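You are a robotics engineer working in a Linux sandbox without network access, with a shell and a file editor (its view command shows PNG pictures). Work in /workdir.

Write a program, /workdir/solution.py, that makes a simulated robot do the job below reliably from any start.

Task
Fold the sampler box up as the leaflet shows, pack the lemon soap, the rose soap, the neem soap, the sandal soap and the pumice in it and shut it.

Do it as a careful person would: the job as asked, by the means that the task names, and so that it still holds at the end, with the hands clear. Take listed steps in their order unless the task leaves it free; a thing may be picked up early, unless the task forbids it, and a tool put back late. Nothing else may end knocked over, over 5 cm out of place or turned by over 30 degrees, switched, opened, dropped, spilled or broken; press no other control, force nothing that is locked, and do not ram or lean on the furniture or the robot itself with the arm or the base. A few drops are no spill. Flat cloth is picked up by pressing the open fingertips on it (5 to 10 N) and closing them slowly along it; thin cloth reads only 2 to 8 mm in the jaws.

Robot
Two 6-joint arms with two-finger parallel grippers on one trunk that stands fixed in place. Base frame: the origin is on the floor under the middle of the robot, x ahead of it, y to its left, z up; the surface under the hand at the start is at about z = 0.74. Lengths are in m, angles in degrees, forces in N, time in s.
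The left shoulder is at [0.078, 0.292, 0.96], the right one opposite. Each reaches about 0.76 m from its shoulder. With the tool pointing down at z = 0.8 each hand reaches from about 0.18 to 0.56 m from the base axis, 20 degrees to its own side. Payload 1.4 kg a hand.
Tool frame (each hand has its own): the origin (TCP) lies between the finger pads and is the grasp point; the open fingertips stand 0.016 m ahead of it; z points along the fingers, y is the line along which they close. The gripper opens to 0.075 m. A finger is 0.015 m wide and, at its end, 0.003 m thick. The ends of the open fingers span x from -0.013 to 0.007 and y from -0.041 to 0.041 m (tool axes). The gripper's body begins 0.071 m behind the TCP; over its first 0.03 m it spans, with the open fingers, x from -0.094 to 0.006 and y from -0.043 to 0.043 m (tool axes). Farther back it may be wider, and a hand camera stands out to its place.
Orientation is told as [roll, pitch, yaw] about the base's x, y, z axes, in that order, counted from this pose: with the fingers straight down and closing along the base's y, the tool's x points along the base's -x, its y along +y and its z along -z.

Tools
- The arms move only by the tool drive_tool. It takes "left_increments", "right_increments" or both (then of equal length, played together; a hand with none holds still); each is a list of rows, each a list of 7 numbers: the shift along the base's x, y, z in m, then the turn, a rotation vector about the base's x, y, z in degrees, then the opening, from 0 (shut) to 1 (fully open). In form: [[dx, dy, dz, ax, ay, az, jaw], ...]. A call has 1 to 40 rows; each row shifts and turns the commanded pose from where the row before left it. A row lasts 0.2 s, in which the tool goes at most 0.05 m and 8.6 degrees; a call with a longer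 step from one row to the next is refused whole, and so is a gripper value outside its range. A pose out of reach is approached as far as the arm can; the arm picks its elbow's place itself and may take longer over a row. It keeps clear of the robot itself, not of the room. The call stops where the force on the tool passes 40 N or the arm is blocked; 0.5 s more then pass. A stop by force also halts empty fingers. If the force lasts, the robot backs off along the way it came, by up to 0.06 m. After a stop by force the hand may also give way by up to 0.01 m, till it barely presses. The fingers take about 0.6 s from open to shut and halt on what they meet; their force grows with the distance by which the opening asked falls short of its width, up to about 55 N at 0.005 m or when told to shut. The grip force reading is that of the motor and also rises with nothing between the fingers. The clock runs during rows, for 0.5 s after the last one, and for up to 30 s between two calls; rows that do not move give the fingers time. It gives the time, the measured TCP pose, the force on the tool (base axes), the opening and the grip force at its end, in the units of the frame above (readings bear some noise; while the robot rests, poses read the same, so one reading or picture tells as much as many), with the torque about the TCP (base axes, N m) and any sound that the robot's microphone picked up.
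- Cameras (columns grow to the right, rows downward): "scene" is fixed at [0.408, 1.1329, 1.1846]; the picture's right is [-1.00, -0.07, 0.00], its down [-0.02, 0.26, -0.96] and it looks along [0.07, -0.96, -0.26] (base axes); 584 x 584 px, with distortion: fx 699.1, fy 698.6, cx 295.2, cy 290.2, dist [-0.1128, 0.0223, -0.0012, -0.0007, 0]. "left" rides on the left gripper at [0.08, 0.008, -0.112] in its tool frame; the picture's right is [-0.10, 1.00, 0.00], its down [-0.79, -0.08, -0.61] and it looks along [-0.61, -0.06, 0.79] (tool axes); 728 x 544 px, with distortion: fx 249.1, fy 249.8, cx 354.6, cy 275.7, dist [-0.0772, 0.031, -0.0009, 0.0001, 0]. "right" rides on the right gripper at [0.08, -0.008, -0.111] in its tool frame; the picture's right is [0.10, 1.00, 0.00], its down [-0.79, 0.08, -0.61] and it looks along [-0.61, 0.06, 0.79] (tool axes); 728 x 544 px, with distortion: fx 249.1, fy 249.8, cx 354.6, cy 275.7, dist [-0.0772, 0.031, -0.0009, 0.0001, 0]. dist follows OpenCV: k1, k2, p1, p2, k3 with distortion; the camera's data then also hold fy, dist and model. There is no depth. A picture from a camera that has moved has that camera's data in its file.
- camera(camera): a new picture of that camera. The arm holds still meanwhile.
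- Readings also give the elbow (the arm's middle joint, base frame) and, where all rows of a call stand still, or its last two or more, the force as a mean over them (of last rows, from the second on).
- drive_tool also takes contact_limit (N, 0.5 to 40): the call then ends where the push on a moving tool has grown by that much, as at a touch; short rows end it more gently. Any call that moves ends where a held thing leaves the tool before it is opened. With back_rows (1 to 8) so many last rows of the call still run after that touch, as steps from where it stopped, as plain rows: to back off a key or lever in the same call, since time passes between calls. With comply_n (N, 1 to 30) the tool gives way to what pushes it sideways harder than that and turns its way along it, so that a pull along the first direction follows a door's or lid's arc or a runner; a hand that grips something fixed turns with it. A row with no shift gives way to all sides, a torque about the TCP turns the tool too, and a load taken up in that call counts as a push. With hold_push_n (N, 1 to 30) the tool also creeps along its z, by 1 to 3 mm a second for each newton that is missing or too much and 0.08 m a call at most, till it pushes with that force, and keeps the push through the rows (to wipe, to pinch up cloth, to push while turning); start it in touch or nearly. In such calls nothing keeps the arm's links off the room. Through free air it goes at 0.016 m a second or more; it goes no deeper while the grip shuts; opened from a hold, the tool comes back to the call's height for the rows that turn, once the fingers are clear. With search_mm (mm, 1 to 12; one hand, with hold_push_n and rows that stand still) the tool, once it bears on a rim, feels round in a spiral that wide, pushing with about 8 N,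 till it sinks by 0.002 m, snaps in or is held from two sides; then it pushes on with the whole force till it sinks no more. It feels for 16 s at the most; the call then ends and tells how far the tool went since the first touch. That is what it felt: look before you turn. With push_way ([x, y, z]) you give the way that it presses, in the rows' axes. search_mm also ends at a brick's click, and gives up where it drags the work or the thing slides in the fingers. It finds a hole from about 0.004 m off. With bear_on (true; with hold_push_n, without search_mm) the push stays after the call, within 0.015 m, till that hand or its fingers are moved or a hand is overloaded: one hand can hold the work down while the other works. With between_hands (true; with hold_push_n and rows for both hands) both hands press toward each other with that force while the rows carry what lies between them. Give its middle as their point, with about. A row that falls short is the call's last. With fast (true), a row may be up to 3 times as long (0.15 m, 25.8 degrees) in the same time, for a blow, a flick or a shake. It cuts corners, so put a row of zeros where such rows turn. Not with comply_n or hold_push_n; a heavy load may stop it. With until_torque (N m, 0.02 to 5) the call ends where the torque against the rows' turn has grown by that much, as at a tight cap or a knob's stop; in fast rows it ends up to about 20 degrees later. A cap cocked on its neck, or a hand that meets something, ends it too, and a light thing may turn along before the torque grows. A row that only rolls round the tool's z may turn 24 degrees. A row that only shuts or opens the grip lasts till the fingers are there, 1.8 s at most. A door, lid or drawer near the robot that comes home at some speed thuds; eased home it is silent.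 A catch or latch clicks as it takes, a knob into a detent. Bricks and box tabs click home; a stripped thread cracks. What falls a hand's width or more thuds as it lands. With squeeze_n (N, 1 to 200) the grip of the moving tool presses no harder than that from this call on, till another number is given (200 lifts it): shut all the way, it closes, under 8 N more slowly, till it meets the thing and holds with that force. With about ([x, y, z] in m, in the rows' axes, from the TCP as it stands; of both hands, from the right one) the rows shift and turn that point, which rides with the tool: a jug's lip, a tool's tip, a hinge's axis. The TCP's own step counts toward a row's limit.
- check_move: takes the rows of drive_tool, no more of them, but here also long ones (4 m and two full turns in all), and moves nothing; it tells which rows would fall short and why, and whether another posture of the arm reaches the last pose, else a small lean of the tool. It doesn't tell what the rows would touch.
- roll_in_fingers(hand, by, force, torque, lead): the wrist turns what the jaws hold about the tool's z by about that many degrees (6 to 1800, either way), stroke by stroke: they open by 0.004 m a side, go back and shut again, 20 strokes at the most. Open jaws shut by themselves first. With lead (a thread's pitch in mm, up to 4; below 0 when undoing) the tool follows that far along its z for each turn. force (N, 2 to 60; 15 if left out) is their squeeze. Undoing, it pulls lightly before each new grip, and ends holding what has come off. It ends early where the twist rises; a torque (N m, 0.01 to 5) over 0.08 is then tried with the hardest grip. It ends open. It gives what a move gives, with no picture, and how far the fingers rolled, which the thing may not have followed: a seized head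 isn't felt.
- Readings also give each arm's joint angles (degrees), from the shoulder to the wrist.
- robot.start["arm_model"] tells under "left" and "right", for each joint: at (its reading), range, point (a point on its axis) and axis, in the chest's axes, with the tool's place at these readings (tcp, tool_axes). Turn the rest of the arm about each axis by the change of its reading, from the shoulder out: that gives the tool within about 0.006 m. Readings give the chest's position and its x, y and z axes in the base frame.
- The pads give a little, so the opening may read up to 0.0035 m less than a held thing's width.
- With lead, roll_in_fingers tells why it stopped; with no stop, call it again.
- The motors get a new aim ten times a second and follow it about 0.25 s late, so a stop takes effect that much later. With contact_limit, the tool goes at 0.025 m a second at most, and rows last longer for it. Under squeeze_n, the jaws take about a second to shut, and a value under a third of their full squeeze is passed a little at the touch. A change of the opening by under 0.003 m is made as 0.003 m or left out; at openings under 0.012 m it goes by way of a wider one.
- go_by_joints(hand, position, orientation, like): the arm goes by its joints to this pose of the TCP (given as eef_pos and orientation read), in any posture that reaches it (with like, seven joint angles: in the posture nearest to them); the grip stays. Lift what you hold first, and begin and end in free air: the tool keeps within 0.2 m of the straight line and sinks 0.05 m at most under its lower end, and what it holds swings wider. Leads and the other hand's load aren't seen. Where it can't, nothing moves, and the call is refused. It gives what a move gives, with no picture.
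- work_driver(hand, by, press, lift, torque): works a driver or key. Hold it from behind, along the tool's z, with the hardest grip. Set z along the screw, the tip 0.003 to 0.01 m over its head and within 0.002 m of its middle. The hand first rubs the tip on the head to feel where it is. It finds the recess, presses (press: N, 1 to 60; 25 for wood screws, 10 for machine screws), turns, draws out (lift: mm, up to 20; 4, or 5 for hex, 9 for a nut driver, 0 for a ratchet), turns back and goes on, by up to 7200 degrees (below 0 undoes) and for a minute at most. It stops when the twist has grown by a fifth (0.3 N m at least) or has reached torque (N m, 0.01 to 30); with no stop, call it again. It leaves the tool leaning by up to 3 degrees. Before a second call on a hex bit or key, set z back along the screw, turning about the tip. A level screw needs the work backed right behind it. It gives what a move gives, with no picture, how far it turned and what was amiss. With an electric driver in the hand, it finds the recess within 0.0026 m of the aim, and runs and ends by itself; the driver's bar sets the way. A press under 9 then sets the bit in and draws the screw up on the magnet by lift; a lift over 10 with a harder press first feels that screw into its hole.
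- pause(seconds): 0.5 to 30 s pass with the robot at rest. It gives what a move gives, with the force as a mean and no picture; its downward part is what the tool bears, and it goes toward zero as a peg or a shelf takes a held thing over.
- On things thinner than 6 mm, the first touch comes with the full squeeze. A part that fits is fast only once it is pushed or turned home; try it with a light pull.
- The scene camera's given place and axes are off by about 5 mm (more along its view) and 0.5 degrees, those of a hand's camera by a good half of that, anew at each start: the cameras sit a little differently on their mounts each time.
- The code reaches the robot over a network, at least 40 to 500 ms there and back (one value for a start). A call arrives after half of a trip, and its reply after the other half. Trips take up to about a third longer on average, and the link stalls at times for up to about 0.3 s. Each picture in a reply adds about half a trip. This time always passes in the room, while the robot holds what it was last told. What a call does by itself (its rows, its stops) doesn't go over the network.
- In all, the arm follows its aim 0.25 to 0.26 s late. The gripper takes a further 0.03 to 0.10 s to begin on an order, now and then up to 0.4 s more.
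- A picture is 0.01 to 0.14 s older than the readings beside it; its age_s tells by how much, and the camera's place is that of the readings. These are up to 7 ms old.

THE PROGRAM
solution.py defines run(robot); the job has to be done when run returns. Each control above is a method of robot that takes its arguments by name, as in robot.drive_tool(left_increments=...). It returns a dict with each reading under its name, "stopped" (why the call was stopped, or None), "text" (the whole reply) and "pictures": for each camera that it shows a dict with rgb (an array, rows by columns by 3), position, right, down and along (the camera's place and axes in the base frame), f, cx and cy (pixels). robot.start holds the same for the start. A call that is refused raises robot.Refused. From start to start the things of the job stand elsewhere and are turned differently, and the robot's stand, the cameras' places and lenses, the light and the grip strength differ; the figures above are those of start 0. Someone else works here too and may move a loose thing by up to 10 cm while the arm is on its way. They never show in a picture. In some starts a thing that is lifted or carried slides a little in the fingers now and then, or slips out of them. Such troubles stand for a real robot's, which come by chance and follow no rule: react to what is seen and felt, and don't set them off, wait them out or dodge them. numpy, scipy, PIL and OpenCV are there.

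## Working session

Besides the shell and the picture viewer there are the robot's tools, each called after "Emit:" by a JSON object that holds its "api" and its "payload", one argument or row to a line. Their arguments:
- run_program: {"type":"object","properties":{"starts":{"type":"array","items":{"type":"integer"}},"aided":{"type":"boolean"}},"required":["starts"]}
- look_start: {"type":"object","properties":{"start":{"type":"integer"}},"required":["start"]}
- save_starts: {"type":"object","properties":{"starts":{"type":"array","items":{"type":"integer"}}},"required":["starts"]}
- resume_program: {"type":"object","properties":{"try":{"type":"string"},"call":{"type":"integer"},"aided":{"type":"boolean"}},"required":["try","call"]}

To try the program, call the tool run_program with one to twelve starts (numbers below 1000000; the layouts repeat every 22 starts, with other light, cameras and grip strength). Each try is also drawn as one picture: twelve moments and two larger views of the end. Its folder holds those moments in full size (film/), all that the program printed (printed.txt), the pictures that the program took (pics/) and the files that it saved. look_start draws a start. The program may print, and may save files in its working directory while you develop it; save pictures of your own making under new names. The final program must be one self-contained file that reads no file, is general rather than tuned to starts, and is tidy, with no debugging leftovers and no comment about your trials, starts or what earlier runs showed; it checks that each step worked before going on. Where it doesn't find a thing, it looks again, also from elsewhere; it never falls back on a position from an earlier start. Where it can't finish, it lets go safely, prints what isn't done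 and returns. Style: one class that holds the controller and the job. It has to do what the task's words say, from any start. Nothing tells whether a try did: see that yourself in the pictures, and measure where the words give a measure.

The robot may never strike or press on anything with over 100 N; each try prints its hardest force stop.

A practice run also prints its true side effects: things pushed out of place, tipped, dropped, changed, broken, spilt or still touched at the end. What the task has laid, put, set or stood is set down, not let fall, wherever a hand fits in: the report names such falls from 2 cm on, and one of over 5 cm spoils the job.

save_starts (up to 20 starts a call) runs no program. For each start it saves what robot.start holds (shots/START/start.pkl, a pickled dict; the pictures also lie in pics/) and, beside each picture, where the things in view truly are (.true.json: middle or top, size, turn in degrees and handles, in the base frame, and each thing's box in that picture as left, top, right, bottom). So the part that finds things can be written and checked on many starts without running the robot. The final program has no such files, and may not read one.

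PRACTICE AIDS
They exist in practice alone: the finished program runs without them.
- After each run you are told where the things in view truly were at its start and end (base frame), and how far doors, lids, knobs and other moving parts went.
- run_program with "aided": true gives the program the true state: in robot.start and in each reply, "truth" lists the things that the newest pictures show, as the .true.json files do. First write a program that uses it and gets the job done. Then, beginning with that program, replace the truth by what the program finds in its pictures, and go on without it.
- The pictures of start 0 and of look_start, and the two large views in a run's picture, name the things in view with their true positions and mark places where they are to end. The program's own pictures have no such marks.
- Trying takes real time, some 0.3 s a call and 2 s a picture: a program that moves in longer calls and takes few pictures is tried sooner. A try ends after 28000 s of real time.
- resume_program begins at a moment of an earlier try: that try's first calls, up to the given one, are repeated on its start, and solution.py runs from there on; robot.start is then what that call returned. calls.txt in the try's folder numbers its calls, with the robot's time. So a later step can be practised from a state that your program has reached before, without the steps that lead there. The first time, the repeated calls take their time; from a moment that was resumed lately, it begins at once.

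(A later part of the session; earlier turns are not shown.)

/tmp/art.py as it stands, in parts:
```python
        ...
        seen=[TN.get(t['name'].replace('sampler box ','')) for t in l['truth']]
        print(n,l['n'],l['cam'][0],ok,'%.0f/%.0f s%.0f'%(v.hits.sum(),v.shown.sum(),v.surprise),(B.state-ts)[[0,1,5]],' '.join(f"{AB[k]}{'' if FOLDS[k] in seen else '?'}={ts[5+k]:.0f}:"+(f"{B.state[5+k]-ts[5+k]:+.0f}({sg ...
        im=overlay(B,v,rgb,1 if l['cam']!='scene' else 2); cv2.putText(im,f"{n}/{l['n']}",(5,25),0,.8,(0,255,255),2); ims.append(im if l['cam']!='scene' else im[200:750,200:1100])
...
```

```bash
cd /workdir; sed -i 's/(B.state-ts)\[\[0,1,5\]\]/(B.state[:20]-ts)[[0,1,5]]/' /tmp/art.py; python3 /tmp/art.py h 20 21 25 27 29 30 31 32 33 34 35 37 38 39 40 43 44 45 46 47 48 49 50 51 60 61 63 64 65 70
```

```text
20 16 l True 115/120 s18 [-3.4  0.8  0.4] sr=79:+2(3) 0.15s
20 34 r True 165/165 s8 [-0.8 -1.9  0.2] sl=76:+2(3) sr=79:-3(1) 0.17s
20 48 r True 150/151 s3 [-2.8 -0.4  0.1] sl=114:+0(2) sr=79:-2(1) 0.17s
21 56 r True 151/152 s5 [-1.3  1.8  0.9] sl=73:- fl=74:- bl=85:- sr=79:-1(2) 0.16s
21 80 r True 150/150 s2 [-0.3  0.3  0. ] sl=73:- fl=74:- bl=85:- sr=75:- fr=81:- br=83:- 0.14s
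25 106 r True 185/189 s13 [-2.6  3.   0.7] F=95:-0(1) T=33:- I=45:- B=2:-0(1) sl=77:- fl=118:- bl=85:- sr=77:-1(0) fr=119:- br=83:- 0.31s
27 101 r True 168/182 s9 [-3.4  2.7  0.3] F=51:-2(1) T=21:- I=62:- sl=82:+2(2) fl=81:- bl=85:+0(1) sr=86:-1(1) fr=84:+0(1) br?=86:- 0.32s
29 101 r True 151/162 s5 [-2.3  2.2 -0.3] F=52:-1(1) T=24:- I=61:- sl=82:- fl=81:- bl=85:- sr=86:-1(1) fr=84:- br?=86:- 0.24s
31 100 r True 133/140 s5 [1.7 0.1 0.5] F=52:- T=54:- I=34:- B=3:+1(1) sl=90:- fl=90:- bl=88:- sr=90:-2(1) fr=89:- br?=90:- 0.27s
32 104 r True 180/186 s10 [-0.3 -1.9 -0. ] F=90:-1(1) T=70:- I=108:- B=3:+2(1) sl=91:- fl=90:- bl=88:- sr=90:-1(1) fr=90:- br?=90:- 0.29s
33 123 r False 0/0 s0 [-4.  -0.4 -1.1] F=90:- T=70:- I=106:- B=7:- L?=11:- sl=88:- fl=90:- bl=88:- sr?=90:- fr?=90:- br=90:- 0.15s
34 117 r True 101/104 s3 [-1.4  1.  -0.2] F=52:- T?=49:- I=62:- sl=90:+3(2) fl?=94:- bl=88:- sr=90:-0(1) fr=90:- br=90:-0(1) 0.31s
34 119 r True 100/101 s2 [-4.6  1.9 -0.2] F=52:- T?=49:- I=62:- sl=90:+3(2) fl?=94:- bl=88:- sr=90:-2(1) fr=90:- br=90:-0(1) 0.26s
35 111 r True 217/224 s14 [-0.3  0.8  0.4] F=90:-2(1) T=80:- I=99:- sl=90:-2(2) fl=90:-11(1) bl=88:- sr=90:+3(1) fr?=90:-13(1) br=90:-1(1) 0.29s
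37 120 r True 117/140 s6 [-0.6 -0.8 -0.1] F?=90:+2(2) T=80:- I=99:- B?=27:-1(1) sl=90:- fl=90:- bl=88:- sr=91:- fr?=90:- br=90:- 0.24s
39 136 r True 99/109 s5 [-2.6 -1.3  0.4] F?=90:-5(2) T?=80:- I?=99:- B=60:+1(1) L=29:-2(1) sl=90:- fl?=90:- bl=88:- sr=90:- fr?=90:- br=90:- wr=63:- 0.28s
39 139 r True 139/143 s8 [ 3.9  0.7 -1. ] F?=90:- T=80:- I?=99:- B=60:-0(1) L=29:-0(1) sl=90:- fl=90:- bl=88:- sr=90:- fr?=90:- br=90:- wr=131:+0(1) 0.26s
39 143 r True 151/177 s7 [-3.8 -4.9  0.3] F?=90:+1(3) T?=80:- I?=99:- B=59:-1(1) L=29:+3(1) sl=90:- fl=90:- bl=88:-4(1) sr=90:- fr?=90:- br=90:- wr=172:+3(1) 0.34s
40 157 l True 153/166 s6 [ 0.2 -1.6  0. ] F?=90:+0(1) T=80:- I?=99:- B=60:-0(1) L=29:-0(1) sl=90:-7(1) fl?=90:-3(2) bl=88:-17(1) wl=64:- sr=90:- fr?=90:- br=90:- wr=172:- 0.41s
40 160 l True 166/180 s9 [-3.1 -1.   0.7] F?=90:-0(2) T=80:- I=99:- B=60:+1(1) L=29:-1(1) sl=90:-2(1) fl?=90:- bl=88:-22(1) wl=123:+1(1) sr=90:- fr?=90:- br=90:- wr=172:- 0.36s
40 164 l True 193/210 s9 [-0.6 -2.  -0.3] F?=90:+7(2) T=80:- I=99:- B=60:-0(1) L=29:-3(2) sl=90:-3(1) fl?=90:- bl=88:- wl=172:-2(2) sr=90:- fr?=90:- br=90:-3(1) wr=172:- 0.45s
40 179 r True 118/134 s1 [ 2.9 -1.6  0.9] F?=90:-7(3) T=80:- I=99:- B=47:-6(2) L=41:- P=58:- sl=90:+10(2) fl?=90:- bl=88:-0(2) wl=172:- sr?=90:-4(1) fr?=90:- br=90:- wr=84:- 0.43s
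40 182 r True 190/212 s5 [-1.   0.1  0.1] F?=90:- T?=80:- I?=99:- B=41:-1(2) L=48:+1(2) P=126:+0(1) sl=90:+0(3) fl?=90:- bl=88:- wl=172:- sr=90:-2(1) fr?=90:- br=90:- wr=84:- 0.43s
40 186 r True 159/164 s4 [-2.8 -0.8  0.4] F?=90:- T?=80:- I?=99:- B=41:-1(2) L=49:+11(2) P=157:- sl=90:-0(3) fl?=90:- bl=88:- wl=172:- sr=90:-2(1) fr?=90:- br=90:- wr=84:- 0.43s
43 229 l True 129/146 s4 [-0.4  2.1  0.1] F=90:- T=80:- I=98:- B=31:+1(1) L?=25:-1(1) P?=93:+2(2) sl=90:-3(1) fl?=90:- bl=88:- wl=104:- sr=90:- fr=90:- br?=90:- wr?=103:- 0.40s
44 228 l True 136/157 s6 [-1.6 -0.1  0.4] F=90:+0(2) T=80:- I=98:- B=31:+0(1) L?=26:-1(1) P?=93:+4(2) sl=92:-3(1) fl?=90:- bl=88:- wl=104:- sr=90:- fr=90:- br?=90:- wr?=103:- 0.43s
45 229 l True 151/151 s6 [-3.  -4.9 -0.7] F=90:- T=80:- I=98:- B=83:+0(1) L=32:- P?=93:- sl=90:-1(1) fl?=90:- bl=89:-6(1) wl=103:- sr=90:- fr?=90:- br=90:- wr?=103:- 0.28s
46 221 l True 97/98 s0 [2.7 1.2 0.7] F=90:-0(1) T=80:- I=98:- B=27:- L?=24:- P?=93:- sl=90:+7(1) fl?=90:+10(1) bl=88:-4(2) wl?=104:- sr=90:+4(2) fr=90:- br=90:+1(2) wr?=103:- 0.35s
46 224 l True 55/58 s0 [ 2.6 -0.6  0.6] F=90:- T=80:- I=98:- B=27:- L?=24:- P?=93:- sl=90:+6(2) fl?=90:- bl=88:- wl?=104:- sr=90:-2(3) fr=90:- br=90:- wr?=103:- 0.32s
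46 227 l True 51/55 s0 [-0.5  4.2  0.7] F=90:- T=80:- I=98:- B=27:- L?=24:- P?=93:- sl=90:- fl?=90:- bl=88:- wl?=104:- sr=90:- fr=90:- br=90:- wr?=103:- 0.34s
46 231 l True 55/58 s0 [ 0.6 -1.6  0.8] F=90:- T=80:- I=98:- B=27:- L?=24:- P?=93:- sl=90:+10(2) fl?=90:- bl=88:- wl=104:- sr=90:+3(2) fr?=90:- br=90:- wr?=103:- 0.37s
46 234 l True 84/84 s2 [-3.9 -0.   0.9] F=90:-7(2) T=80:- I=98:- B=27:-7(2) L?=24:- P?=93:- sl=90:+7(1) fl?=90:- bl=88:+5(1) wl=104:- sr=90:-3(1) fr?=90:- br=90:- wr?=103:- 0.35s
46 237 l True 92/94 s0 [-2.   5.1  0.8] F=90:-6(1) T=80:- I=98:- B=27:- L?=24:- P?=93:- sl=90:+5(4) fl?=90:-6(1) bl=88:-1(4) wl=104:- sr=90:- fr?=90:- br=90:- wr?=103:- 0.33s
47 223 r False 0/0 s0 [ 1.   1.2 -1.7] F?=90:- T=80:- I?=98:- B=33:- L=27:- P=93:- sl=90:- fl?=90:- bl=88:- wl=104:- sr?=90:- fr?=90:- br=90:- wr=103:- 0.17s
47 226 r False 0/0 s0 [ 3.  -2.8 -1.1] F?=90:- T=80:- I?=98:- B=33:- L=27:- P=93:- sl=90:- fl?=90:- bl=88:- wl=104:- sr?=90:- fr?=90:- br=90:- wr=103:- 0.17s
47 229 r False 0/0 s0 [ 0.1 -3.5  0.9] F?=90:- T=80:- I?=98:- B=32:- L=26:- P=93:- sl=90:- fl?=90:- bl=88:- wl=104:- sr?=90:- fr?=90:- br=90:- wr=103:- 0.17s
47 233 r False 0/0 s0 [-0.5 -1.9 -0.4] F?=90:- T=80:- I=98:- B=32:- L=26:- P=93:- sl=90:- fl?=90:- bl=88:- wl=104:- sr?=90:- fr?=90:- br=90:- wr=103:- 0.17s
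47 236 r False 14/45 s1 [3.5 1.  0.7] F?=90:- T=80:- I=98:- B=32:- L=26:- P=93:- sl=90:- fl?=90:- bl=88:- wl=104:- sr?=90:- fr?=90:- br=90:- wr=103:- 0.30s
47 239 r False 0/0 s0 [3.8 1.5 1.4] F?=90:- T=80:- I=98:- B=32:- L=26:- P=93:- sl=90:- fl?=90:- bl=88:- wl=104:- sr?=90:- fr?=90:- br=90:- wr=103:- 0.17s
48 223 r False 0/0 s0 [ 0.9 -3.4 -1.5] F=90:- T=81:- I=98:- B=85:- L=29:- P=100:- sl=90:- fl?=90:- bl=89:- wl=103:- sr?=90:- fr?=90:- br=90:- wr?=103:- 0.18s
48 226 r False 0/0 s0 [-3.   4.6  1.8] F=90:- T=81:- I=98:- B=90:- L=24:- P=111:- sl=90:- fl?=90:- bl=90:- wl=103:- sr?=90:- fr?=90:- br=90:- wr?=103:- 0.19s
48 229 r False 0/0 s0 [ 3.5 -2.7 -0.5] F=90:- T=81:- I=98:- B=90:- L=25:- P=111:- sl=90:- fl?=90:- bl=90:- wl=103:- sr?=90:- fr?=90:- br=90:- wr?=103:- 0.16s
48 233 r False 0/0 s0 [-1.1  0.1 -1.7] F=90:- T=81:- I=98:- B=90:- L=25:- P?=111:- sl=90:- fl?=90:- bl=90:- wl=103:- sr?=90:- fr?=90:- br=90:- wr=103:- 0.19s
48 236 r False 7/10 s0 [ 3.9 -5.1  2.4] F?=90:- T?=81:- I?=98:- B=53:- L=26:- P=93:- sl=90:- fl?=90:- bl=88:- wl=103:- sr=90:- fr?=90:- br=90:- wr=103:- 0.24s
48 239 r True 21/25 s0 [-6.3  2.7 -0.6] F?=90:- T?=81:- I?=98:- B=51:- L=26:- P=93:- sl=90:- fl?=90:- bl=88:+0(1) wl=103:- sr=90:- fr?=90:- br=90:- wr=103:- 0.24s
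49 224 r True 126/127 s0 [-3.3  0.6  0.1] F=90:- T=81:- I=98:- B=83:+4(2) L=40:+1(2) P=93:+4(1) sl=90:-0(1) fl?=90:- bl=89:-1(3) wl=103:- sr?=90:- fr?=90:- br=90:- wr?=103:- 0.41s
49 227 r True 55/55 s1 [4.5 0.2 0.3] F=90:- T=81:- I=98:- B=90:-9(4) L=45:-4(4) P=93:- sl=90:- fl?=90:- bl=90:- wl=103:- sr?=90:- fr?=90:- br=90:- wr?=103:- 0.32s
49 230 r True 102/104 s0 [-2.4  0.7  0.2] F=90:- T=81:- I=98:- B=90:+4(1) L=68:-2(1) P=93:- sl=90:-3(1) fl?=90:- bl=90:+4(2) wl=103:- sr?=90:- fr?=90:- br=90:- wr?=103:- 0.35s
49 234 r True 90/93 s2 [-0.3  0.6  0.3] F=90:- T=81:- I=98:- B=90:-16(1) L=69:-2(1) P=93:- sl=90:+2(1) fl?=90:- bl=90:+2(2) wl=103:- sr?=90:- fr?=90:- br=90:- wr?=103:- 0.38s
49 237 r False 38/60 s0 [-0.6 -4.4 -0.6] F?=90:- T=81:- I=98:- B=90:- L=69:- P=92:- sl=90:- fl?=90:- bl=90:- wl=103:- sr?=90:- fr?=90:- br=90:- wr=103:- 0.31s
49 240 r True 93/96 s3 [-3.1 -1.3  0.4] F?=90:- T=81:- I=98:- B=90:- L=56:- P=92:- sl=90:- fl?=90:- bl=90:- wl=103:- sr?=90:- fr?=90:- br=90:- wr=103:- 0.32s
50 235 r True 82/83 s1 [-1.8  0.8  0.1] F=90:- T=81:- I=98:- B=90:-10(1) L=69:-8(1) P=93:- sl=90:+2(1) fl?=90:- bl=90:-13(2) wl=103:- sr?=90:- fr?=90:- br=90:- wr?=103:- 0.36s
50 237 r False 8/11 s0 [1.9 7.  0.6] F=90:- T=81:- I=98:- B=90:- L=69:- P=93:- sl=90:- fl?=90:- bl=90:- wl=103:- sr?=90:- fr?=90:- br=90:- wr?=103:- 0.21s
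50 241 r True 87/88 s0 [-4.3 -0.3  0. ] F?=90:- T=81:- I=98:- B=90:- L=56:- P=92:- sl=90:- fl?=90:- bl=90:- wl=103:- sr?=90:- fr?=90:- br=90:- wr=103:- 0.29s
51 239 r True 123/128 s3 [-8.  -2.5  0. ] F=90:- T=81:- I=98:- B=90:-16(2) L=91:-12(2) P=92:- sl=90:+1(2) fl=90:- bl?=90:-5(3) wl=103:- sr?=90:+2(1) fr?=90:- br?=90:-3(3) wr?=103:- 0.42s
51 241 r True 99/107 s2 [-0.6 -1.3 -0.4] F=90:- T=81:- I=98:- B=90:+3(1) L=93:- P=92:- sl=90:-12(4) fl=90:-3(1) bl?=90:-4(4) wl=103:- sr?=90:-3(4) fr?=90:-2(1) br?=90:+6(3) wr?=103:- 0.32s
51 245 r True 93/97 s1 [-0.2 -1.  -0.2] F=90:- T=81:- I=98:- B=84:- L=67:- P=93:- sl=90:- fl=90:- bl?=90:- wl=103:- sr?=90:- fr?=90:- br?=90:- wr=103:- 0.29s
60 199 l True 110/135 s3 [-3.6 -0.7 -0.3] F=90:- T=80:- I=99:- B?=40:-4(3) L=36:- P?=58:- sl=90:-1(1) fl=90:- bl=88:- wl=58:- sr?=91:+1(2) fr?=90:- br?=90:-3(2) wr=57:- 0.34s
60 220 r False 37/53 s0 [-0.5 -2.7  0.3] F=90:- T=80:- I=98:- B=61:- L=60:- P=54:- sl?=90:- fl=90:- bl=88:- wl?=33:- sr?=92:- fr?=90:- br=90:- wr?=31:- 0.31s
61 219 l True 138/138 s6 [-2.2 -0.8 -0.2] F=90:-1(1) T=80:- I=98:- B=36:- L?=24:- P?=58:- sl=90:+0(1) fl?=90:-5(1) bl=88:- wl=70:- sr=91:+1(1) fr?=90:- br=90:- wr?=58:- 0.33s
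63 221 l True 134/136 s6 [-1.8 -0.2  0.4] F=90:-0(1) T=80:- I=98:- B=38:- L?=20:- P?=56:- sl=90:+1(1) fl?=90:- bl=88:- wl?=101:- sr=91:+1(1) fr=90:- br=90:- wr?=101:- 0.35s
64 232 l True 96/101 s2 [-0.7 -2.9  0.3] F=90:+0(1) T=80:- I=98:- B=90:- L=56:- P=56:- sl?=90:-4(1) fl=90:-6(1) bl?=90:- wl?=101:- sr?=91:- fr?=90:- br=90:- wr=101:- 0.28s
64 235 l True 90/97 s3 [-0.8  1.3  0.6] F=90:+1(1) T=80:- I=98:- B=86:- L=53:- P=93:- sl?=90:-2(2) fl=90:- bl?=90:- wl?=101:- sr?=91:+9(4) fr?=90:-6(1) br=90:- wr=101:- 0.35s
65 232 l True 178/188 s3 [-3.  -2.1  0.3] F=90:+4(1) T=80:- I=98:- B=90:+1(1) L=62:-2(1) P=56:+4(2) sl?=90:-2(2) fl?=90:-4(0) bl?=88:-8(3) wl?=101:- sr=91:- fr?=90:- br=90:- wr=101:- 0.41s
65 238 l True 193/201 s4 [ 2.  -2.5  0.4] F=90:-1(1) T=80:- I=98:- B?=90:-3(1) L=74:-1(1) P=69:+2(2) sl?=90:-1(1) fl=90:- bl?=88:- wl=101:-3(3) sr=91:- fr?=90:- br?=90:- wr=100:- 0.44s
65 243 l True 193/205 s5 [-2.7 -3.2  0.1] F=90:+3(1) T=80:- I=98:- B?=90:+0(1) L=80:+0(1) P=56:+0(1) sl?=90:-1(1) fl=90:-4(0) bl?=88:- wl=101:- sr=91:- fr?=90:- br?=90:- wr=100:- 0.45s
65 247 l True 209/229 s4 [-0.8 -1.6 -0.1] F=90:+2(1) T=80:- I=98:- B=90:+0(1) L=86:+0(1) P=22:-1(2) sl?=90:-2(1) fl?=90:-7(1) bl?=88:-13(2) wl?=101:- sr=91:- fr?=90:- br=90:- wr=100:- 0.42s
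70 235 l True 190/194 s7 [-0.  -6.1  0. ] F=90:+1(1) T=80:- I=98:- B=90:-0(1) L=64:-0(1) P=56:+1(1) sl?=90:-1(1) fl?=90:- bl=90:- wl=101:- sr?=91:- fr?=90:- br=90:- wr?=101:- 0.46s
70 238 l True 149/157 s6 [ 1.4 -1.1 -0.1] F=90:+1(1) T=80:- I=98:- B=85:-1(1) L=71:+1(1) P=94:-2(1) sl?=90:-1(1) fl?=90:- bl=89:- wl=101:- sr?=91:- fr?=90:- br=90:- wr?=101:- 0.44s
70 240 l True 126/165 s3 [-3.9  0.9  1.3] F=90:+5(1) T=81:- I=98:- B=86:+1(2) L=78:-8(2) P=93:- sl?=90:-2(1) fl=90:+1(1) bl=89:- wl=101:- sr?=91:- fr?=90:- br?=89:- wr?=101:- 0.44s
70 244 l True 170/198 s8 [-2.5 -0.8  0.9] F=90:+1(1) T=81:- I=98:- B=88:+7(1) L=95:-13(1) P=85:- sl=90:-3(1) fl?=90:- bl=90:-5(2) wl=100:- sr?=91:- fr?=90:- br?=89:- wr?=101:- 0.47s
```

```bash
cd /workdir; python3 /tmp/art.py h 20 21 32 >/dev/null; python3 /tmp/art.py s 20 21 25 31 35 39 58 61 63 70 | cut -c1-230; python3 /tmp/art.py h 20 21 32 >/dev/null
```

```text
20 1 s True 211/211 s2 [-1.9  0.2  0.3]  0.09s
20 33 s True 152/152 s4 [0.  1.5 0.2] sl=76:- sr=79:- 0.16s
20 41 s True 152/152 s4 [-3.7 -0.3  0.4] sl=76:- sr=79:- 0.16s
21 47 s True 149/149 s1 [-2.6  0.9  0.5] sl=76:- fl=74:- sr=79:- 0.15s
21 81 s True 163/166 s3 [-2.1  0.2 -0.2] sl=73:- fl=74:- bl=85:- sr=75:- fr=81:- br=83:- 0.14s
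25 96 s True 153/157 s6 [-0.2  1.4  0.4] F=95:-3(2) T=35:- I=13:- sl=74:- fl=108:- bl=85:- sr=74:- fr=108:- br=83:- 0.19s
25 98 s True 130/131 s4 [-2.7  0.9  0.2] F=96:- T=29:- I=41:- sl=75:- fl=113:- bl=85:- sr=75:- fr=113:- br=83:- 0.16s
25 100 s True 130/132 s4 [-1.9  4.1  0.2] F=95:- T=28:- I=47:- sl=75:- fl=114:- bl=85:- sr=76:- fr=114:- br=83:- 0.16s
25 104 s True 156/160 s4 [-2.3  3.2 -0. ] F=95:-1(1) T=32:- I=47:- sl=77:- fl=117:- bl=85:- sr=78:- fr=116:- br=83:- 0.19s
31 82 s True 168/168 s5 [-2.8  2.   0.3] sl=90:- fl=94:- bl=88:- sr=90:- fr=90:- br=91:- 0.13s
39 122 s True 102/102 s2 [-2.2  4.2 -0.1] F=90:-0(2) T=80:- I=99:- B=62:+3(1) L=27:-3(1) sl?=90:- fl?=90:- bl=88:- sr=90:- fr?=90:- br=90:- 0.26s
39 124 s True 109/114 s4 [-0.3  4.  -0.3] F=90:-1(1) T=80:- I=99:- B=62:+3(1) L=27:-3(1) sl?=90:- fl?=90:- bl=88:- sr=90:- fr?=90:- br=90:- 0.24s
39 126 s True 107/109 s3 [-0.1  0.6  0.6] F?=90:+2(1) T?=80:- I?=99:- B=62:- L=26:- sl=90:+5(3) fl=90:-3(1) bl=88:-1(1) sr?=90:- fr?=90:- br=90:- 0.24s
39 134 s True 79/83 s4 [-2.3 -0.9  1.9] F?=90:+5(1) T?=80:- I?=99:- B=60:+2(1) L=29:- sl=90:- fl?=90:-2(1) bl=88:- sr=90:- fr?=90:- br=90:- wr=63:- 0.29s
39 144 s True 111/115 s3 [-1.8  2.7 -0.4] F?=90:-0(1) T?=80:- I?=99:- B=59:+0(2) L=29:+2(3) sl=90:+11(2) fl?=90:-8(1) bl=88:+2(1) sr=90:- fr?=90:- br=90:- wr=172:- 0.28s
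58 125 s True 121/122 s3 [-3.   2.3  0.6] F?=90:-0(1) T?=80:- I?=99:- B=46:+3(1) L=44:-3(1) sl=90:- fl=90:- bl=88:- sr?=90:- fr?=90:- br=90:- 0.25s
58 145 s True 144/145 s10 [ 3.8  1.9 -0.2] F?=90:-1(1) T?=80:- I?=99:- B=33:-0(1) L=32:+1(1) P=58:+0(1) sl=90:- fl=90:- bl=88:- wl=59:+4(4) sr?=90:- fr?=90:- br=90:- wr=58:- 0.32s
61 125 s True 113/113 s3 [-2.9  2.9  0.1] F?=90:-2(2) T?=80:- I?=99:- B=59:+3(1) L=30:-3(1) sl=90:- fl=90:- bl=88:- sr?=91:- fr?=90:- br=90:- 0.24s
61 162 s True 116/120 s2 [-2.1  1.2  0. ] F?=90:-1(2) T?=80:- I?=99:- B=36:-1(1) L=24:+2(1) P=58:+1(2) sl=90:- fl=90:- bl=88:- wl=70:- sr?=91:- fr?=90:- br=90:- wr=58:- 0.31s
61 221 s True 158/160 s4 [-1.3  0.5 -0.3] F=90:+0(1) T=80:- I=98:- B?=36:-1(1) L?=24:+1(1) P?=58:+0(2) sl=90:- fl?=90:- bl=88:- wl=70:- sr=91:- fr?=90:- br=90:- wr=58:-1(2) 0.31s
61 229 s True 133/138 s4 [-2.1  1.6 -0.3] F?=90:+2(1) T=80:- I=98:- B=34:-1(1) L=26:+2(1) P?=58:-0(2) sl?=90:+4(3) fl?=90:-5(1) bl=88:+0(1) wl=70:- sr=91:- fr?=90:- br=90:- wr=58:- 0.35s
61 235 s True 121/121 s2 [-2.2  1.3 -0.4] F=90:-1(2) T=80:- I=98:- B=34:-1(1) L=26:+2(1) P?=58:+0(2) sl=90:- fl?=90:- bl=88:- wl?=70:- sr=91:- fr?=90:- br=90:- wr?=58:- 0.30s
61 242 s True 87/92 s4 [-0.9 -0.7  0.2] F?=90:+1(2) T?=80:- I?=98:- B?=34:-0(1) L=25:+2(3) P=58:- sl=90:- fl?=90:- bl=88:- wl=70:- sr=91:- fr?=90:- br=90:- wr=55:- 0.30s
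63 125 s True 118/121 s3 [-2.5  1.2  1. ] F?=90:+0(1) T?=80:- I?=99:- B=58:+4(1) L=30:-3(1) sl=90:- fl=90:- bl=88:- sr?=91:- fr?=90:- br=90:- 0.26s
63 164 s True 123/124 s4 [ 0.7 -0.2  0.1] F?=90:-0(1) T?=80:- I?=99:- B=38:-1(1) L=20:+3(1) P=56:-1(2) sl=90:- fl=90:- bl=88:- wl=101:- sr?=91:- fr?=90:- br=90:- wr=101:- 0.31s
63 223 s True 160/161 s6 [-2.5  1.9  0. ] F?=90:+0(1) T=80:- I=98:- B?=38:-1(1) L?=20:+1(1) P?=56:-0(2) sl=90:+2(3) fl?=90:-4(1) bl=88:+2(1) wl=101:- sr=91:- fr?=90:- br=90:- wr=101:- 0.37s
63 231 s True 119/125 s3 [-5.6  0.6  0.5] F?=90:-0(2) T=80:- I?=98:- B=83:+3(1) L=53:-3(1) P=65:+5(2) sl?=90:- fl?=90:- bl=89:- wl=101:- sr=91:- fr?=90:- br=90:- wr=101:- 0.31s
63 237 s True 43/44 s3 [-2.9 -0.4  1.2] F=90:-2(3) T=81:- I=98:- B=88:- L=72:- P=97:- sl?=90:- fl?=90:- bl=90:- wl?=101:- sr?=91:- fr?=90:- br=90:- wr=100:- 0.20s
63 244 s True 109/112 s2 [-1.3  1.1 -0.4] F?=90:+1(2) T?=81:- I?=98:- B?=58:-9(1) L=40:-0(1) P=56:+0(1) sl=90:- fl?=90:- bl=88:- wl=101:- sr=91:- fr?=90:- br=90:- wr=100:- 0.32s
70 249 s True 80/82 s3 [0.7 1.3 0.3] F?=90:+2(2) T=81:- I=98:- B=88:+1(1) L=96:- P?=84:- sl=90:- fl?=90:- bl=90:- wl=100:- sr?=91:- fr?=90:- br=90:- wr=100:- 0.30s
```

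View /workdir/v/a.png

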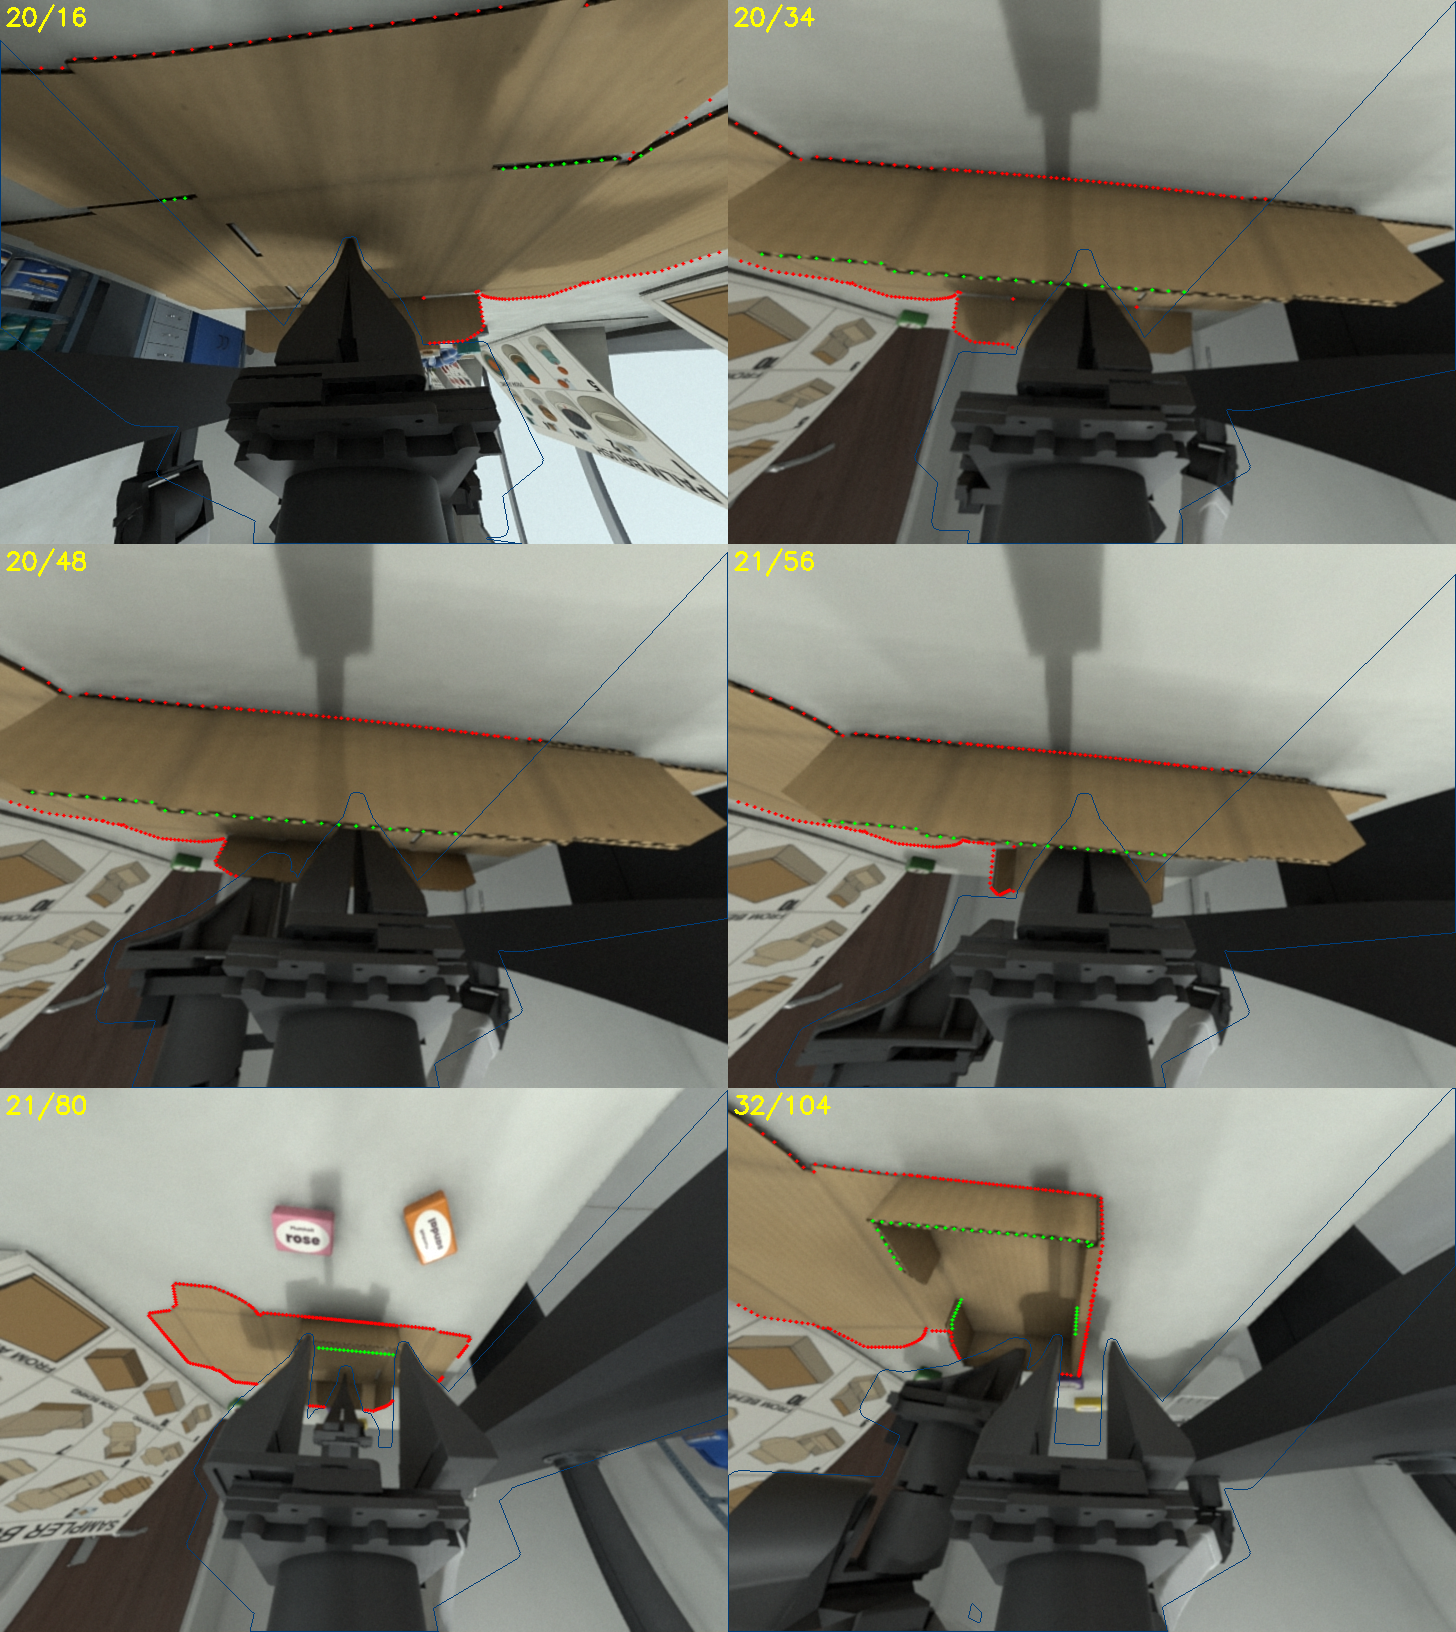

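```bash
cd /workdir; cut -c1-210 runs/031_start20/log.txt | tail -45; echo; cut -c1-210 runs/032_start20/log.txt; echo; cut -c1-200 runs/035_start20/log.txt; echo; cut -c1-200 runs/030_start20/log.txt | head -30
```

```text
#49 l 96,54,20 at 95.2,53.3,19.3 F-1,2,1   B[350, -84, 741] -91 t0 LBE=46 LS=90 RBE=-39 RFE=-39 RS=94
#50 l 48,70,33 at 42.7,73.9,31.8 F3,-2,0   B[350, -84, 741] -91 t0 LBE=125 LFE=94 LS=81 RBE=-39 RFE=-39 RS=94
#51 l 36,68,33 at 28.7,68.6,32.3 F2,-1,0   B[350, -84, 741] -91 t0 LBE=146 LFE=94 LS=88 RBE=-39 RFE=-39 RS=94
   d 37.3 w 23.8
#52 l 36,70,33 at 27.6,71.1,31.9 F1,-1,-0   B[350, -84, 741] -91 t0 LBE=152 LFE=94 LS=88 RBE=-39 RFE=-39 RS=94
#53 pause 6 B[350, -84, 741] -91 t0 LBE=152 LFE=94 LS=88 RBE=-39 RFE=-39 RS=94
B[350, -84, 741] -91 t0 LBE=89 LFE=94 LS=90 RBE=-39 RFE=-39 RS=94
#61 l 0,45,2 at -3.9,48.3,-1.6 F1,1,19   B[350, -84, 741] -91 t0 LBE=88 LFE=94 LS=90 RFE=-39 RS=94
#64 r -96,-51,22 at -95.5,-51.2,22.9 F-1,-1,-2   B[350, -84, 741] -91 t0 LBE=88 LFE=94 LS=90 RFE=45 RS=93
#65 r -64,-70,33 at -74.9,-76.9,36.4 F-3,-1,3   B[349, -81, 741] -92 t0 LBE=88 LFE=94 LS=90 RFE=95 RS=92
#66 r -48,-68,33 at -47.1,-67.7,34.6 F-2,-0,-0   B[350, -81, 741] -92 t0 LBE=88 LFE=94 LS=90 RFE=139 RS=92
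   d 30.9 w 20.4
#67 r -48,-72,33 at -41.9,-71.6,33.4 F0,-0,0   B[350, -81, 741] -92 t0 LBE=88 LFE=94 LS=90 RBE=-39 RFE=153 RS=92
#68 pause 6 B[350, -81, 741] -92 t0 LBE=88 LFE=94 LS=90 RBE=-39 RFE=153 RS=92
B[350, -81, 741] -92 t0 LBE=88 LFE=94 LS=90 RFE=90 RS=90
#73 r 96,-54,20 at 94.2,-52.9,19.7 F4,-1,-2   B[350, -81, 741] -92 t0 LBE=88 LFE=94 LS=90 RBE=50 RS=90
#74 r 48,-70,33 at 41.7,-73.5,32.1 F3,-1,-0   B[350, -82, 741] -92 t0 LBE=88 LFE=94 LS=90 RBE=126 RFE=90 RS=84
#75 r 36,-68,33 at 28.2,-69.7,32.3 F1,0,-1   B[350, -82, 741] -92 t0 LBE=88 LFE=94 LS=90 RBE=147 RFE=90 RS=90
   d 37.8 w 24.1
#76 r 36,-70,33 at 26.1,-72.5,32.9 F1,-1,-1   B[349, -82, 741] -92 t0 LBE=88 LFE=94 LS=90 RBE=152 RFE=90 RS=90
#77 pause 6 B[349, -82, 741] -92 t0 LBE=88 LFE=94 LS=90 RBE=153 RFE=90 RS=92
B[349, -82, 741] -92 t0 LBE=88 LFE=94 LS=90 RBE=91 RFE=90 RS=90
#85 l 5,82,24 at 3.9,81.5,23.7 F0,-0,0   B[349, -82, 742] -92 t0 LBE=88 LFE=94 LS=90 RBE=91 RFE=90 RS=90
#86 l 60,82,24 at 55.9,80.9,24.9 F-4,0,-1   B[400, -85, 743] -92 t1 LBE=88 LFE=94 LS=90 RBE=90 RFE=90 RS=90
#87 l 45,82,71 at 33.3,83.1,62.0 F-3,-1,10   B[389, -83, 784] -94 t42 BW=-1 FW=42 LBE=88 LFE=93 LS=91 RBE=90 RFE=89 RS=90 WT=1
#88 pause 5 B[389, -83, 784] -94 t41 BW=-1 FW=41 LBE=88 LFE=93 LS=91 RBE=90 RFE=89 RS=90 WT=1
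#89 l 60,82,24 at 61.4,83.1,23.5 F-2,-1,15   B[403, -84, 746] -92 t4 BW=5 FW=20 LBE=88 LFE=93 LS=90 RBE=90 RFE=89 RS=90 WT=1
#92 r -121,-42,76 at -119.1,-39.9,76.9 F-2,2,-2   B[404, -83, 746] -92 t2 BW=4 FW=50 IW=6 LBE=88 LFE=93 LS=92 RFE=89 RS=90 WT=7
#93 r -68,-42,90 at -65.9,-41.3,91.4 F-0,0,-0   B[405, -84, 744] -92 t2 BW=4 FW=82 IW=6 LBE=88 LFE=93 LS=90 RFE=89 RS=90 WT=7
#94 r -26,-42,55 at -28.1,-42.7,53.4 F-1,-1,4   B[409, -85, 741] -91 t0 FW=91 IW=11 LBE=88 LFE=93 LS=91 RBE=90 RFE=93 RS=90 WT=78
#95 r -26,-42,52 at -28.8,-43.6,47.3 F-0,2,4   B[409, -85, 741] -91 t0 FW=91 IW=10 LBE=88 LFE=93 LS=91 RBE=90 RFE=92 RS=90 WT=90
#96 r -30,-42,33 at -33.2,-41.1,33.4 F1,-1,5   B[408, -85, 741] -91 t0 FW=90 IW=32 LBE=88 LFE=93 LS=91 RBE=90 RFE=90 RS=90 WT=98
#97 r -48,-42,19 at -41.8,-38.9,22.8 F1,-1,6   B[408, -84, 741] -91 t0 FW=89 IW=60 LBE=88 LFE=90 LS=91 RBE=90 RFE=90 RS=90 WT=97
#98 r -61,-42,20 at -52.9,-39.0,22.0 F0,1,6   B[408, -84, 741] -91 t0 FW=89 IW=72 LBE=88 LFE=90 LS=91 RBE=90 RFE=90 RS=90 WT=90
0.0178 chest axes: [[1.0, 0.0, 0.0002], [0.0, 1.0, 0.0], [-0.0002, 0.0, 1.0]]
#99 r -61,-42,90 at -62.3,-41.2,89.0 F1,-0,0   B[406, -83, 741] -92 t0 BW=3 FW=52 IW=34 LBE=88 LFE=90 LS=90 RFE=89 RS=90 WT=54

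#98 r -54,-42,11 at -51.3,-39.0,12.0 F1,-0,4   B[408, -84, 741] -91 t0 BW=3 FW=88 IW=54 LBE=88 LFE=90 LS=91 RBE=90 RFE=90 RS=90 WT=97
    w 0.0312 grip 0.0 []
#99 r -58,-42,11 at -55.4,-38.1,11.1 F1,1,0   B[408, -84, 741] -91 t0 BW=3 FW=89 IW=66 LBE=88 LFE=90 LS=91 RBE=90 RFE=90 RS=90 WT=94
    w 0.0231 grip 11.1 []
#100 r -58,-42,11 at -59.1,-39.5,10.7 F-2,0,4   B[408, -84, 741] -91 t0 BW=3 FW=90 IW=106 LBE=88 LFE=90 LS=91 RBE=90 RFE=90 RS=90 WT=69
    w 0.0123 grip 14.3 []
#101 r -58,-42,11 at -61.0,-40.0,10.8 F0,2,3   B[408, -84, 741] -91 t0 BW=3 FW=90 IW=110 LBE=88 LFE=90 LS=90 RBE=90 RFE=90 RS=90 WT=70
    w 0.0086 grip 52.3 []
#102 pause 1 B[408, -84, 741] -91 t0 BW=3 FW=90 IW=110 LBE=88 LFE=90 LS=90 RBE=90 RFE=90 RS=90 WT=70
    w 0.0086 grip 51.9 []
#103 r -61,-42,90 at -62.2,-40.7,89.3 F0,-1,0   B[408, -84, 741] -91 t0 BW=3 FW=90 IW=108 LBE=88 LFE=90 LS=91 RBE=90 RFE=90 RS=90 WT=70
    w 0.0306 grip 0.0 []

#102 r -60,-42,10 at -62.1,-39.9,9.8 F-1,-0,17   B[408, -84, 741] -91 t0 BW=3 FW=90 IW=110 LBE=88 LFE=90 LS=90 RBE=90 RS=90 WT=70
    w 0.0084 grip 52.0 [] [90.0, 70.5, 109.7]
#103 r -60,-42,10 at -61.9,-40.5,9.4 F-2,-1,17   B[408, -84, 741] -91 t0 BW=3 FW=90 IW=109 LBE=88 LFE=90 LS=90 RBE=90 RS=90 WT=71
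    w 0.0088 grip 23.3 [] [90.0, 70.8, 109.3]
#104 r -60,-42,9 at -62.2,-40.2,8.3 F-1,-0,18  heard: click, click B[408, -84, 741] -91 t0 BW=3 FW=90 IW=100 LBE=88 LFE=90 LS=90 RBE=90 RS=90 WT=81
    w 0.0092 grip 12.3 ['heard: click, click'] [89.7, 80.7, 99.8]
#105 r -60,-42,8 at -62.5,-39.1,7.7 F1,-0,13   B[408, -84, 741] -91 t0 BW=3 FW=90 IW=100 LBE=88 LFE=90 LS=90 RBE=90 RS=90 WT=81
    w 0.0092 grip 9.9 [] [89.7, 80.7, 99.7]
#106 r -60,-42,7 at -61.7,-39.6,6.1 F-1,0,10   B[408, -84, 741] -91 t0 BW=3 FW=90 IW=100 LBE=88 LFE=90 LS=90 RBE=90 RS=90 WT=81
    w 0.0095 grip 5.9 [] [89.6, 80.7, 99.7]
#107 r -60,-42,90 at -61.8,-40.9,87.4 F0,-0,-1   B[408, -84, 741] -91 t0 BW=3 FW=90 IW=99 LBE=88 LFE=90 LS=90 RBE=90 RS=90 WT=80
    w 0.0304 grip 0.0 [] [89.5, 80.5, 98.6]

#40 l -96,51,22 at -95.4,50.8,22.7 F-2,1,0   B[349, -84, 741] -91 t0 LFE=45 LS=90 RBE=-39 RFE=-39 RS=94
#41 l -64,65,33 at -72.1,72.3,35.6 F-5,1,2   B[349, -85, 741] -91 t0 LFE=100 LS=92 RBE=-39 RFE=-39 RS=94
#42 l -48,68,33 at -58.1,71.4,35.4 F-6,1,3   B[349, -85, 741] -91 t0 LFE=126 LS=92 RBE=-39 RFE=-39 RS=94
   d 19.9 w 14.6
#43 l -48,75,33 at -48.7,74.4,33.5 F-1,-2,1   B[350, -85, 741] -91 t0 LFE=159 LS=94 RBE=-39 RFE=-39 RS=94
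#44 pause 6 B[350, -84, 741] -91 t0 LFE=160 LS=94 RBE=-39 RFE=-39 RS=94
B[350, -84, 741] -91 t0 LFE=94 LS=90 RBE=-39 RFE=-39 RS=94
#49 l 96,54,20 at 95.3,53.2,19.1 F-0,2,-1   B[350, -84, 741] -91 t0 LBE=46 LS=90 RBE=-39 RFE=-39 RS=94
#50 l 48,65,33 at 57.0,68.0,32.6 F7,-1,3   B[347, -83, 741] -89 t0 LBE=93 LFE=94 LS=83 RBE=-39 RFE=-39 RS=93
#51 l 36,68,33 at 46.8,68.7,32.0 F7,-2,4   B[341, -81, 741] -85 t0 LBE=96 LFE=94 LS=92 RBE=-39 RFE=-39 RS=92
   d 19.2 w 14.2
#52 l 36,75,33 at 44.4,76.5,31.9 F5,-0,3   B[340, -81, 741] -84 t0 LBE=97 LFE=94 LS=91 RBE=-39 RFE=-39 RS=91
#53 pause 6 B[339, -81, 741] -83 t0 LBE=98 LFE=94 LS=91 RBE=-39 RFE=-39 RS=91
B[338, -80, 741] -83 t0 LBE=57 LFE=94 LS=91 RBE=-39 RFE=-39 RS=91
#61 l 0,45,2 at -2.6,48.0,-1.8 F-0,2,19   B[339, -80, 741] -83 t0 LBE=57 LFE=94 LS=91 RBE=-39 RS=91
#64 r -96,-51,22 at -95.0,-49.8,22.6 F-0,-2,0   B[339, -80, 741] -83 t0 LBE=57 LFE=94 LS=91 RFE=48 RS=91
#65 r -64,-65,33 at -72.9,-70.9,35.9 F-4,-0,3   B[338, -78, 741] -84 t0 LBE=57 LFE=94 LS=91 RFE=97 RS=92 WT=1
#66 r -48,-68,33 at -46.8,-68.7,33.9 F-3,0,1   B[338, -78, 741] -84 t0 LBE=57 LFE=94 LS=91 RFE=138 RS=92 WT=1
   d 31.2 w 20.6
#67 r -48,-72,33 at -43.5,-72.9,33.7 F-1,1,0   B[338, -78, 741] -84 t0 LBE=57 LFE=94 LS=91 RBE=-39 RFE=154 RS=93 WT=1
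#68 pause 6 B[338, -78, 741] -84 t0 LBE=57 LFE=94 LS=91 RBE=-39 RFE=154 RS=93 WT=1
B[338, -78, 741] -84 t0 LBE=57 LFE=94 LS=91 RFE=91 RS=92 WT=1
#73 r 96,-54,20 at 94.7,-53.7,19.0 F2,-1,-1   B[338, -78, 741] -84 t0 LBE=57 LFE=94 LS=91 RBE=49 RS=92
#74 r 48,-65,33 at 57.6,-69.0,31.6 F4,-0,4   B[335, -80, 741] -86 t0 LBE=57 LFE=94 LS=91 RBE=95 RFE=91 RS=85
#75 r 36,-68,33 at 46.4,-72.4,31.8 F7,-1,2   B[329, -81, 741] -90 t0 LBE=57 LFE=94 LS=91 RBE=100 RFE=91 RS=92
   d 19.6 w 14.4
#76 r 36,-75,33 at 43.9,-80.6,31.5 F5,-1,1   B[327, -80, 741] -91 t0 LBE=57 LFE=94 LS=91 RBE=103 RFE=91 RS=92
#77 pause 6 B[327, -80, 741] -91 t0 LBE=57 LFE=94 LS=91 RBE=103 RFE=91 RS=92
B[327, -80, 741] -91 t0 LBE=57 LFE=94 LS=91 RBE=60 RFE=91 RS=88 WT=1
#85 l 0,82,24 at -0.6,80.7,23.4 F-2,0,-0   B[327, -82, 742] -91 t0 LBE=57 LFE=94 LS=90 RBE=60 RFE=91 RS=88 WT=1
```

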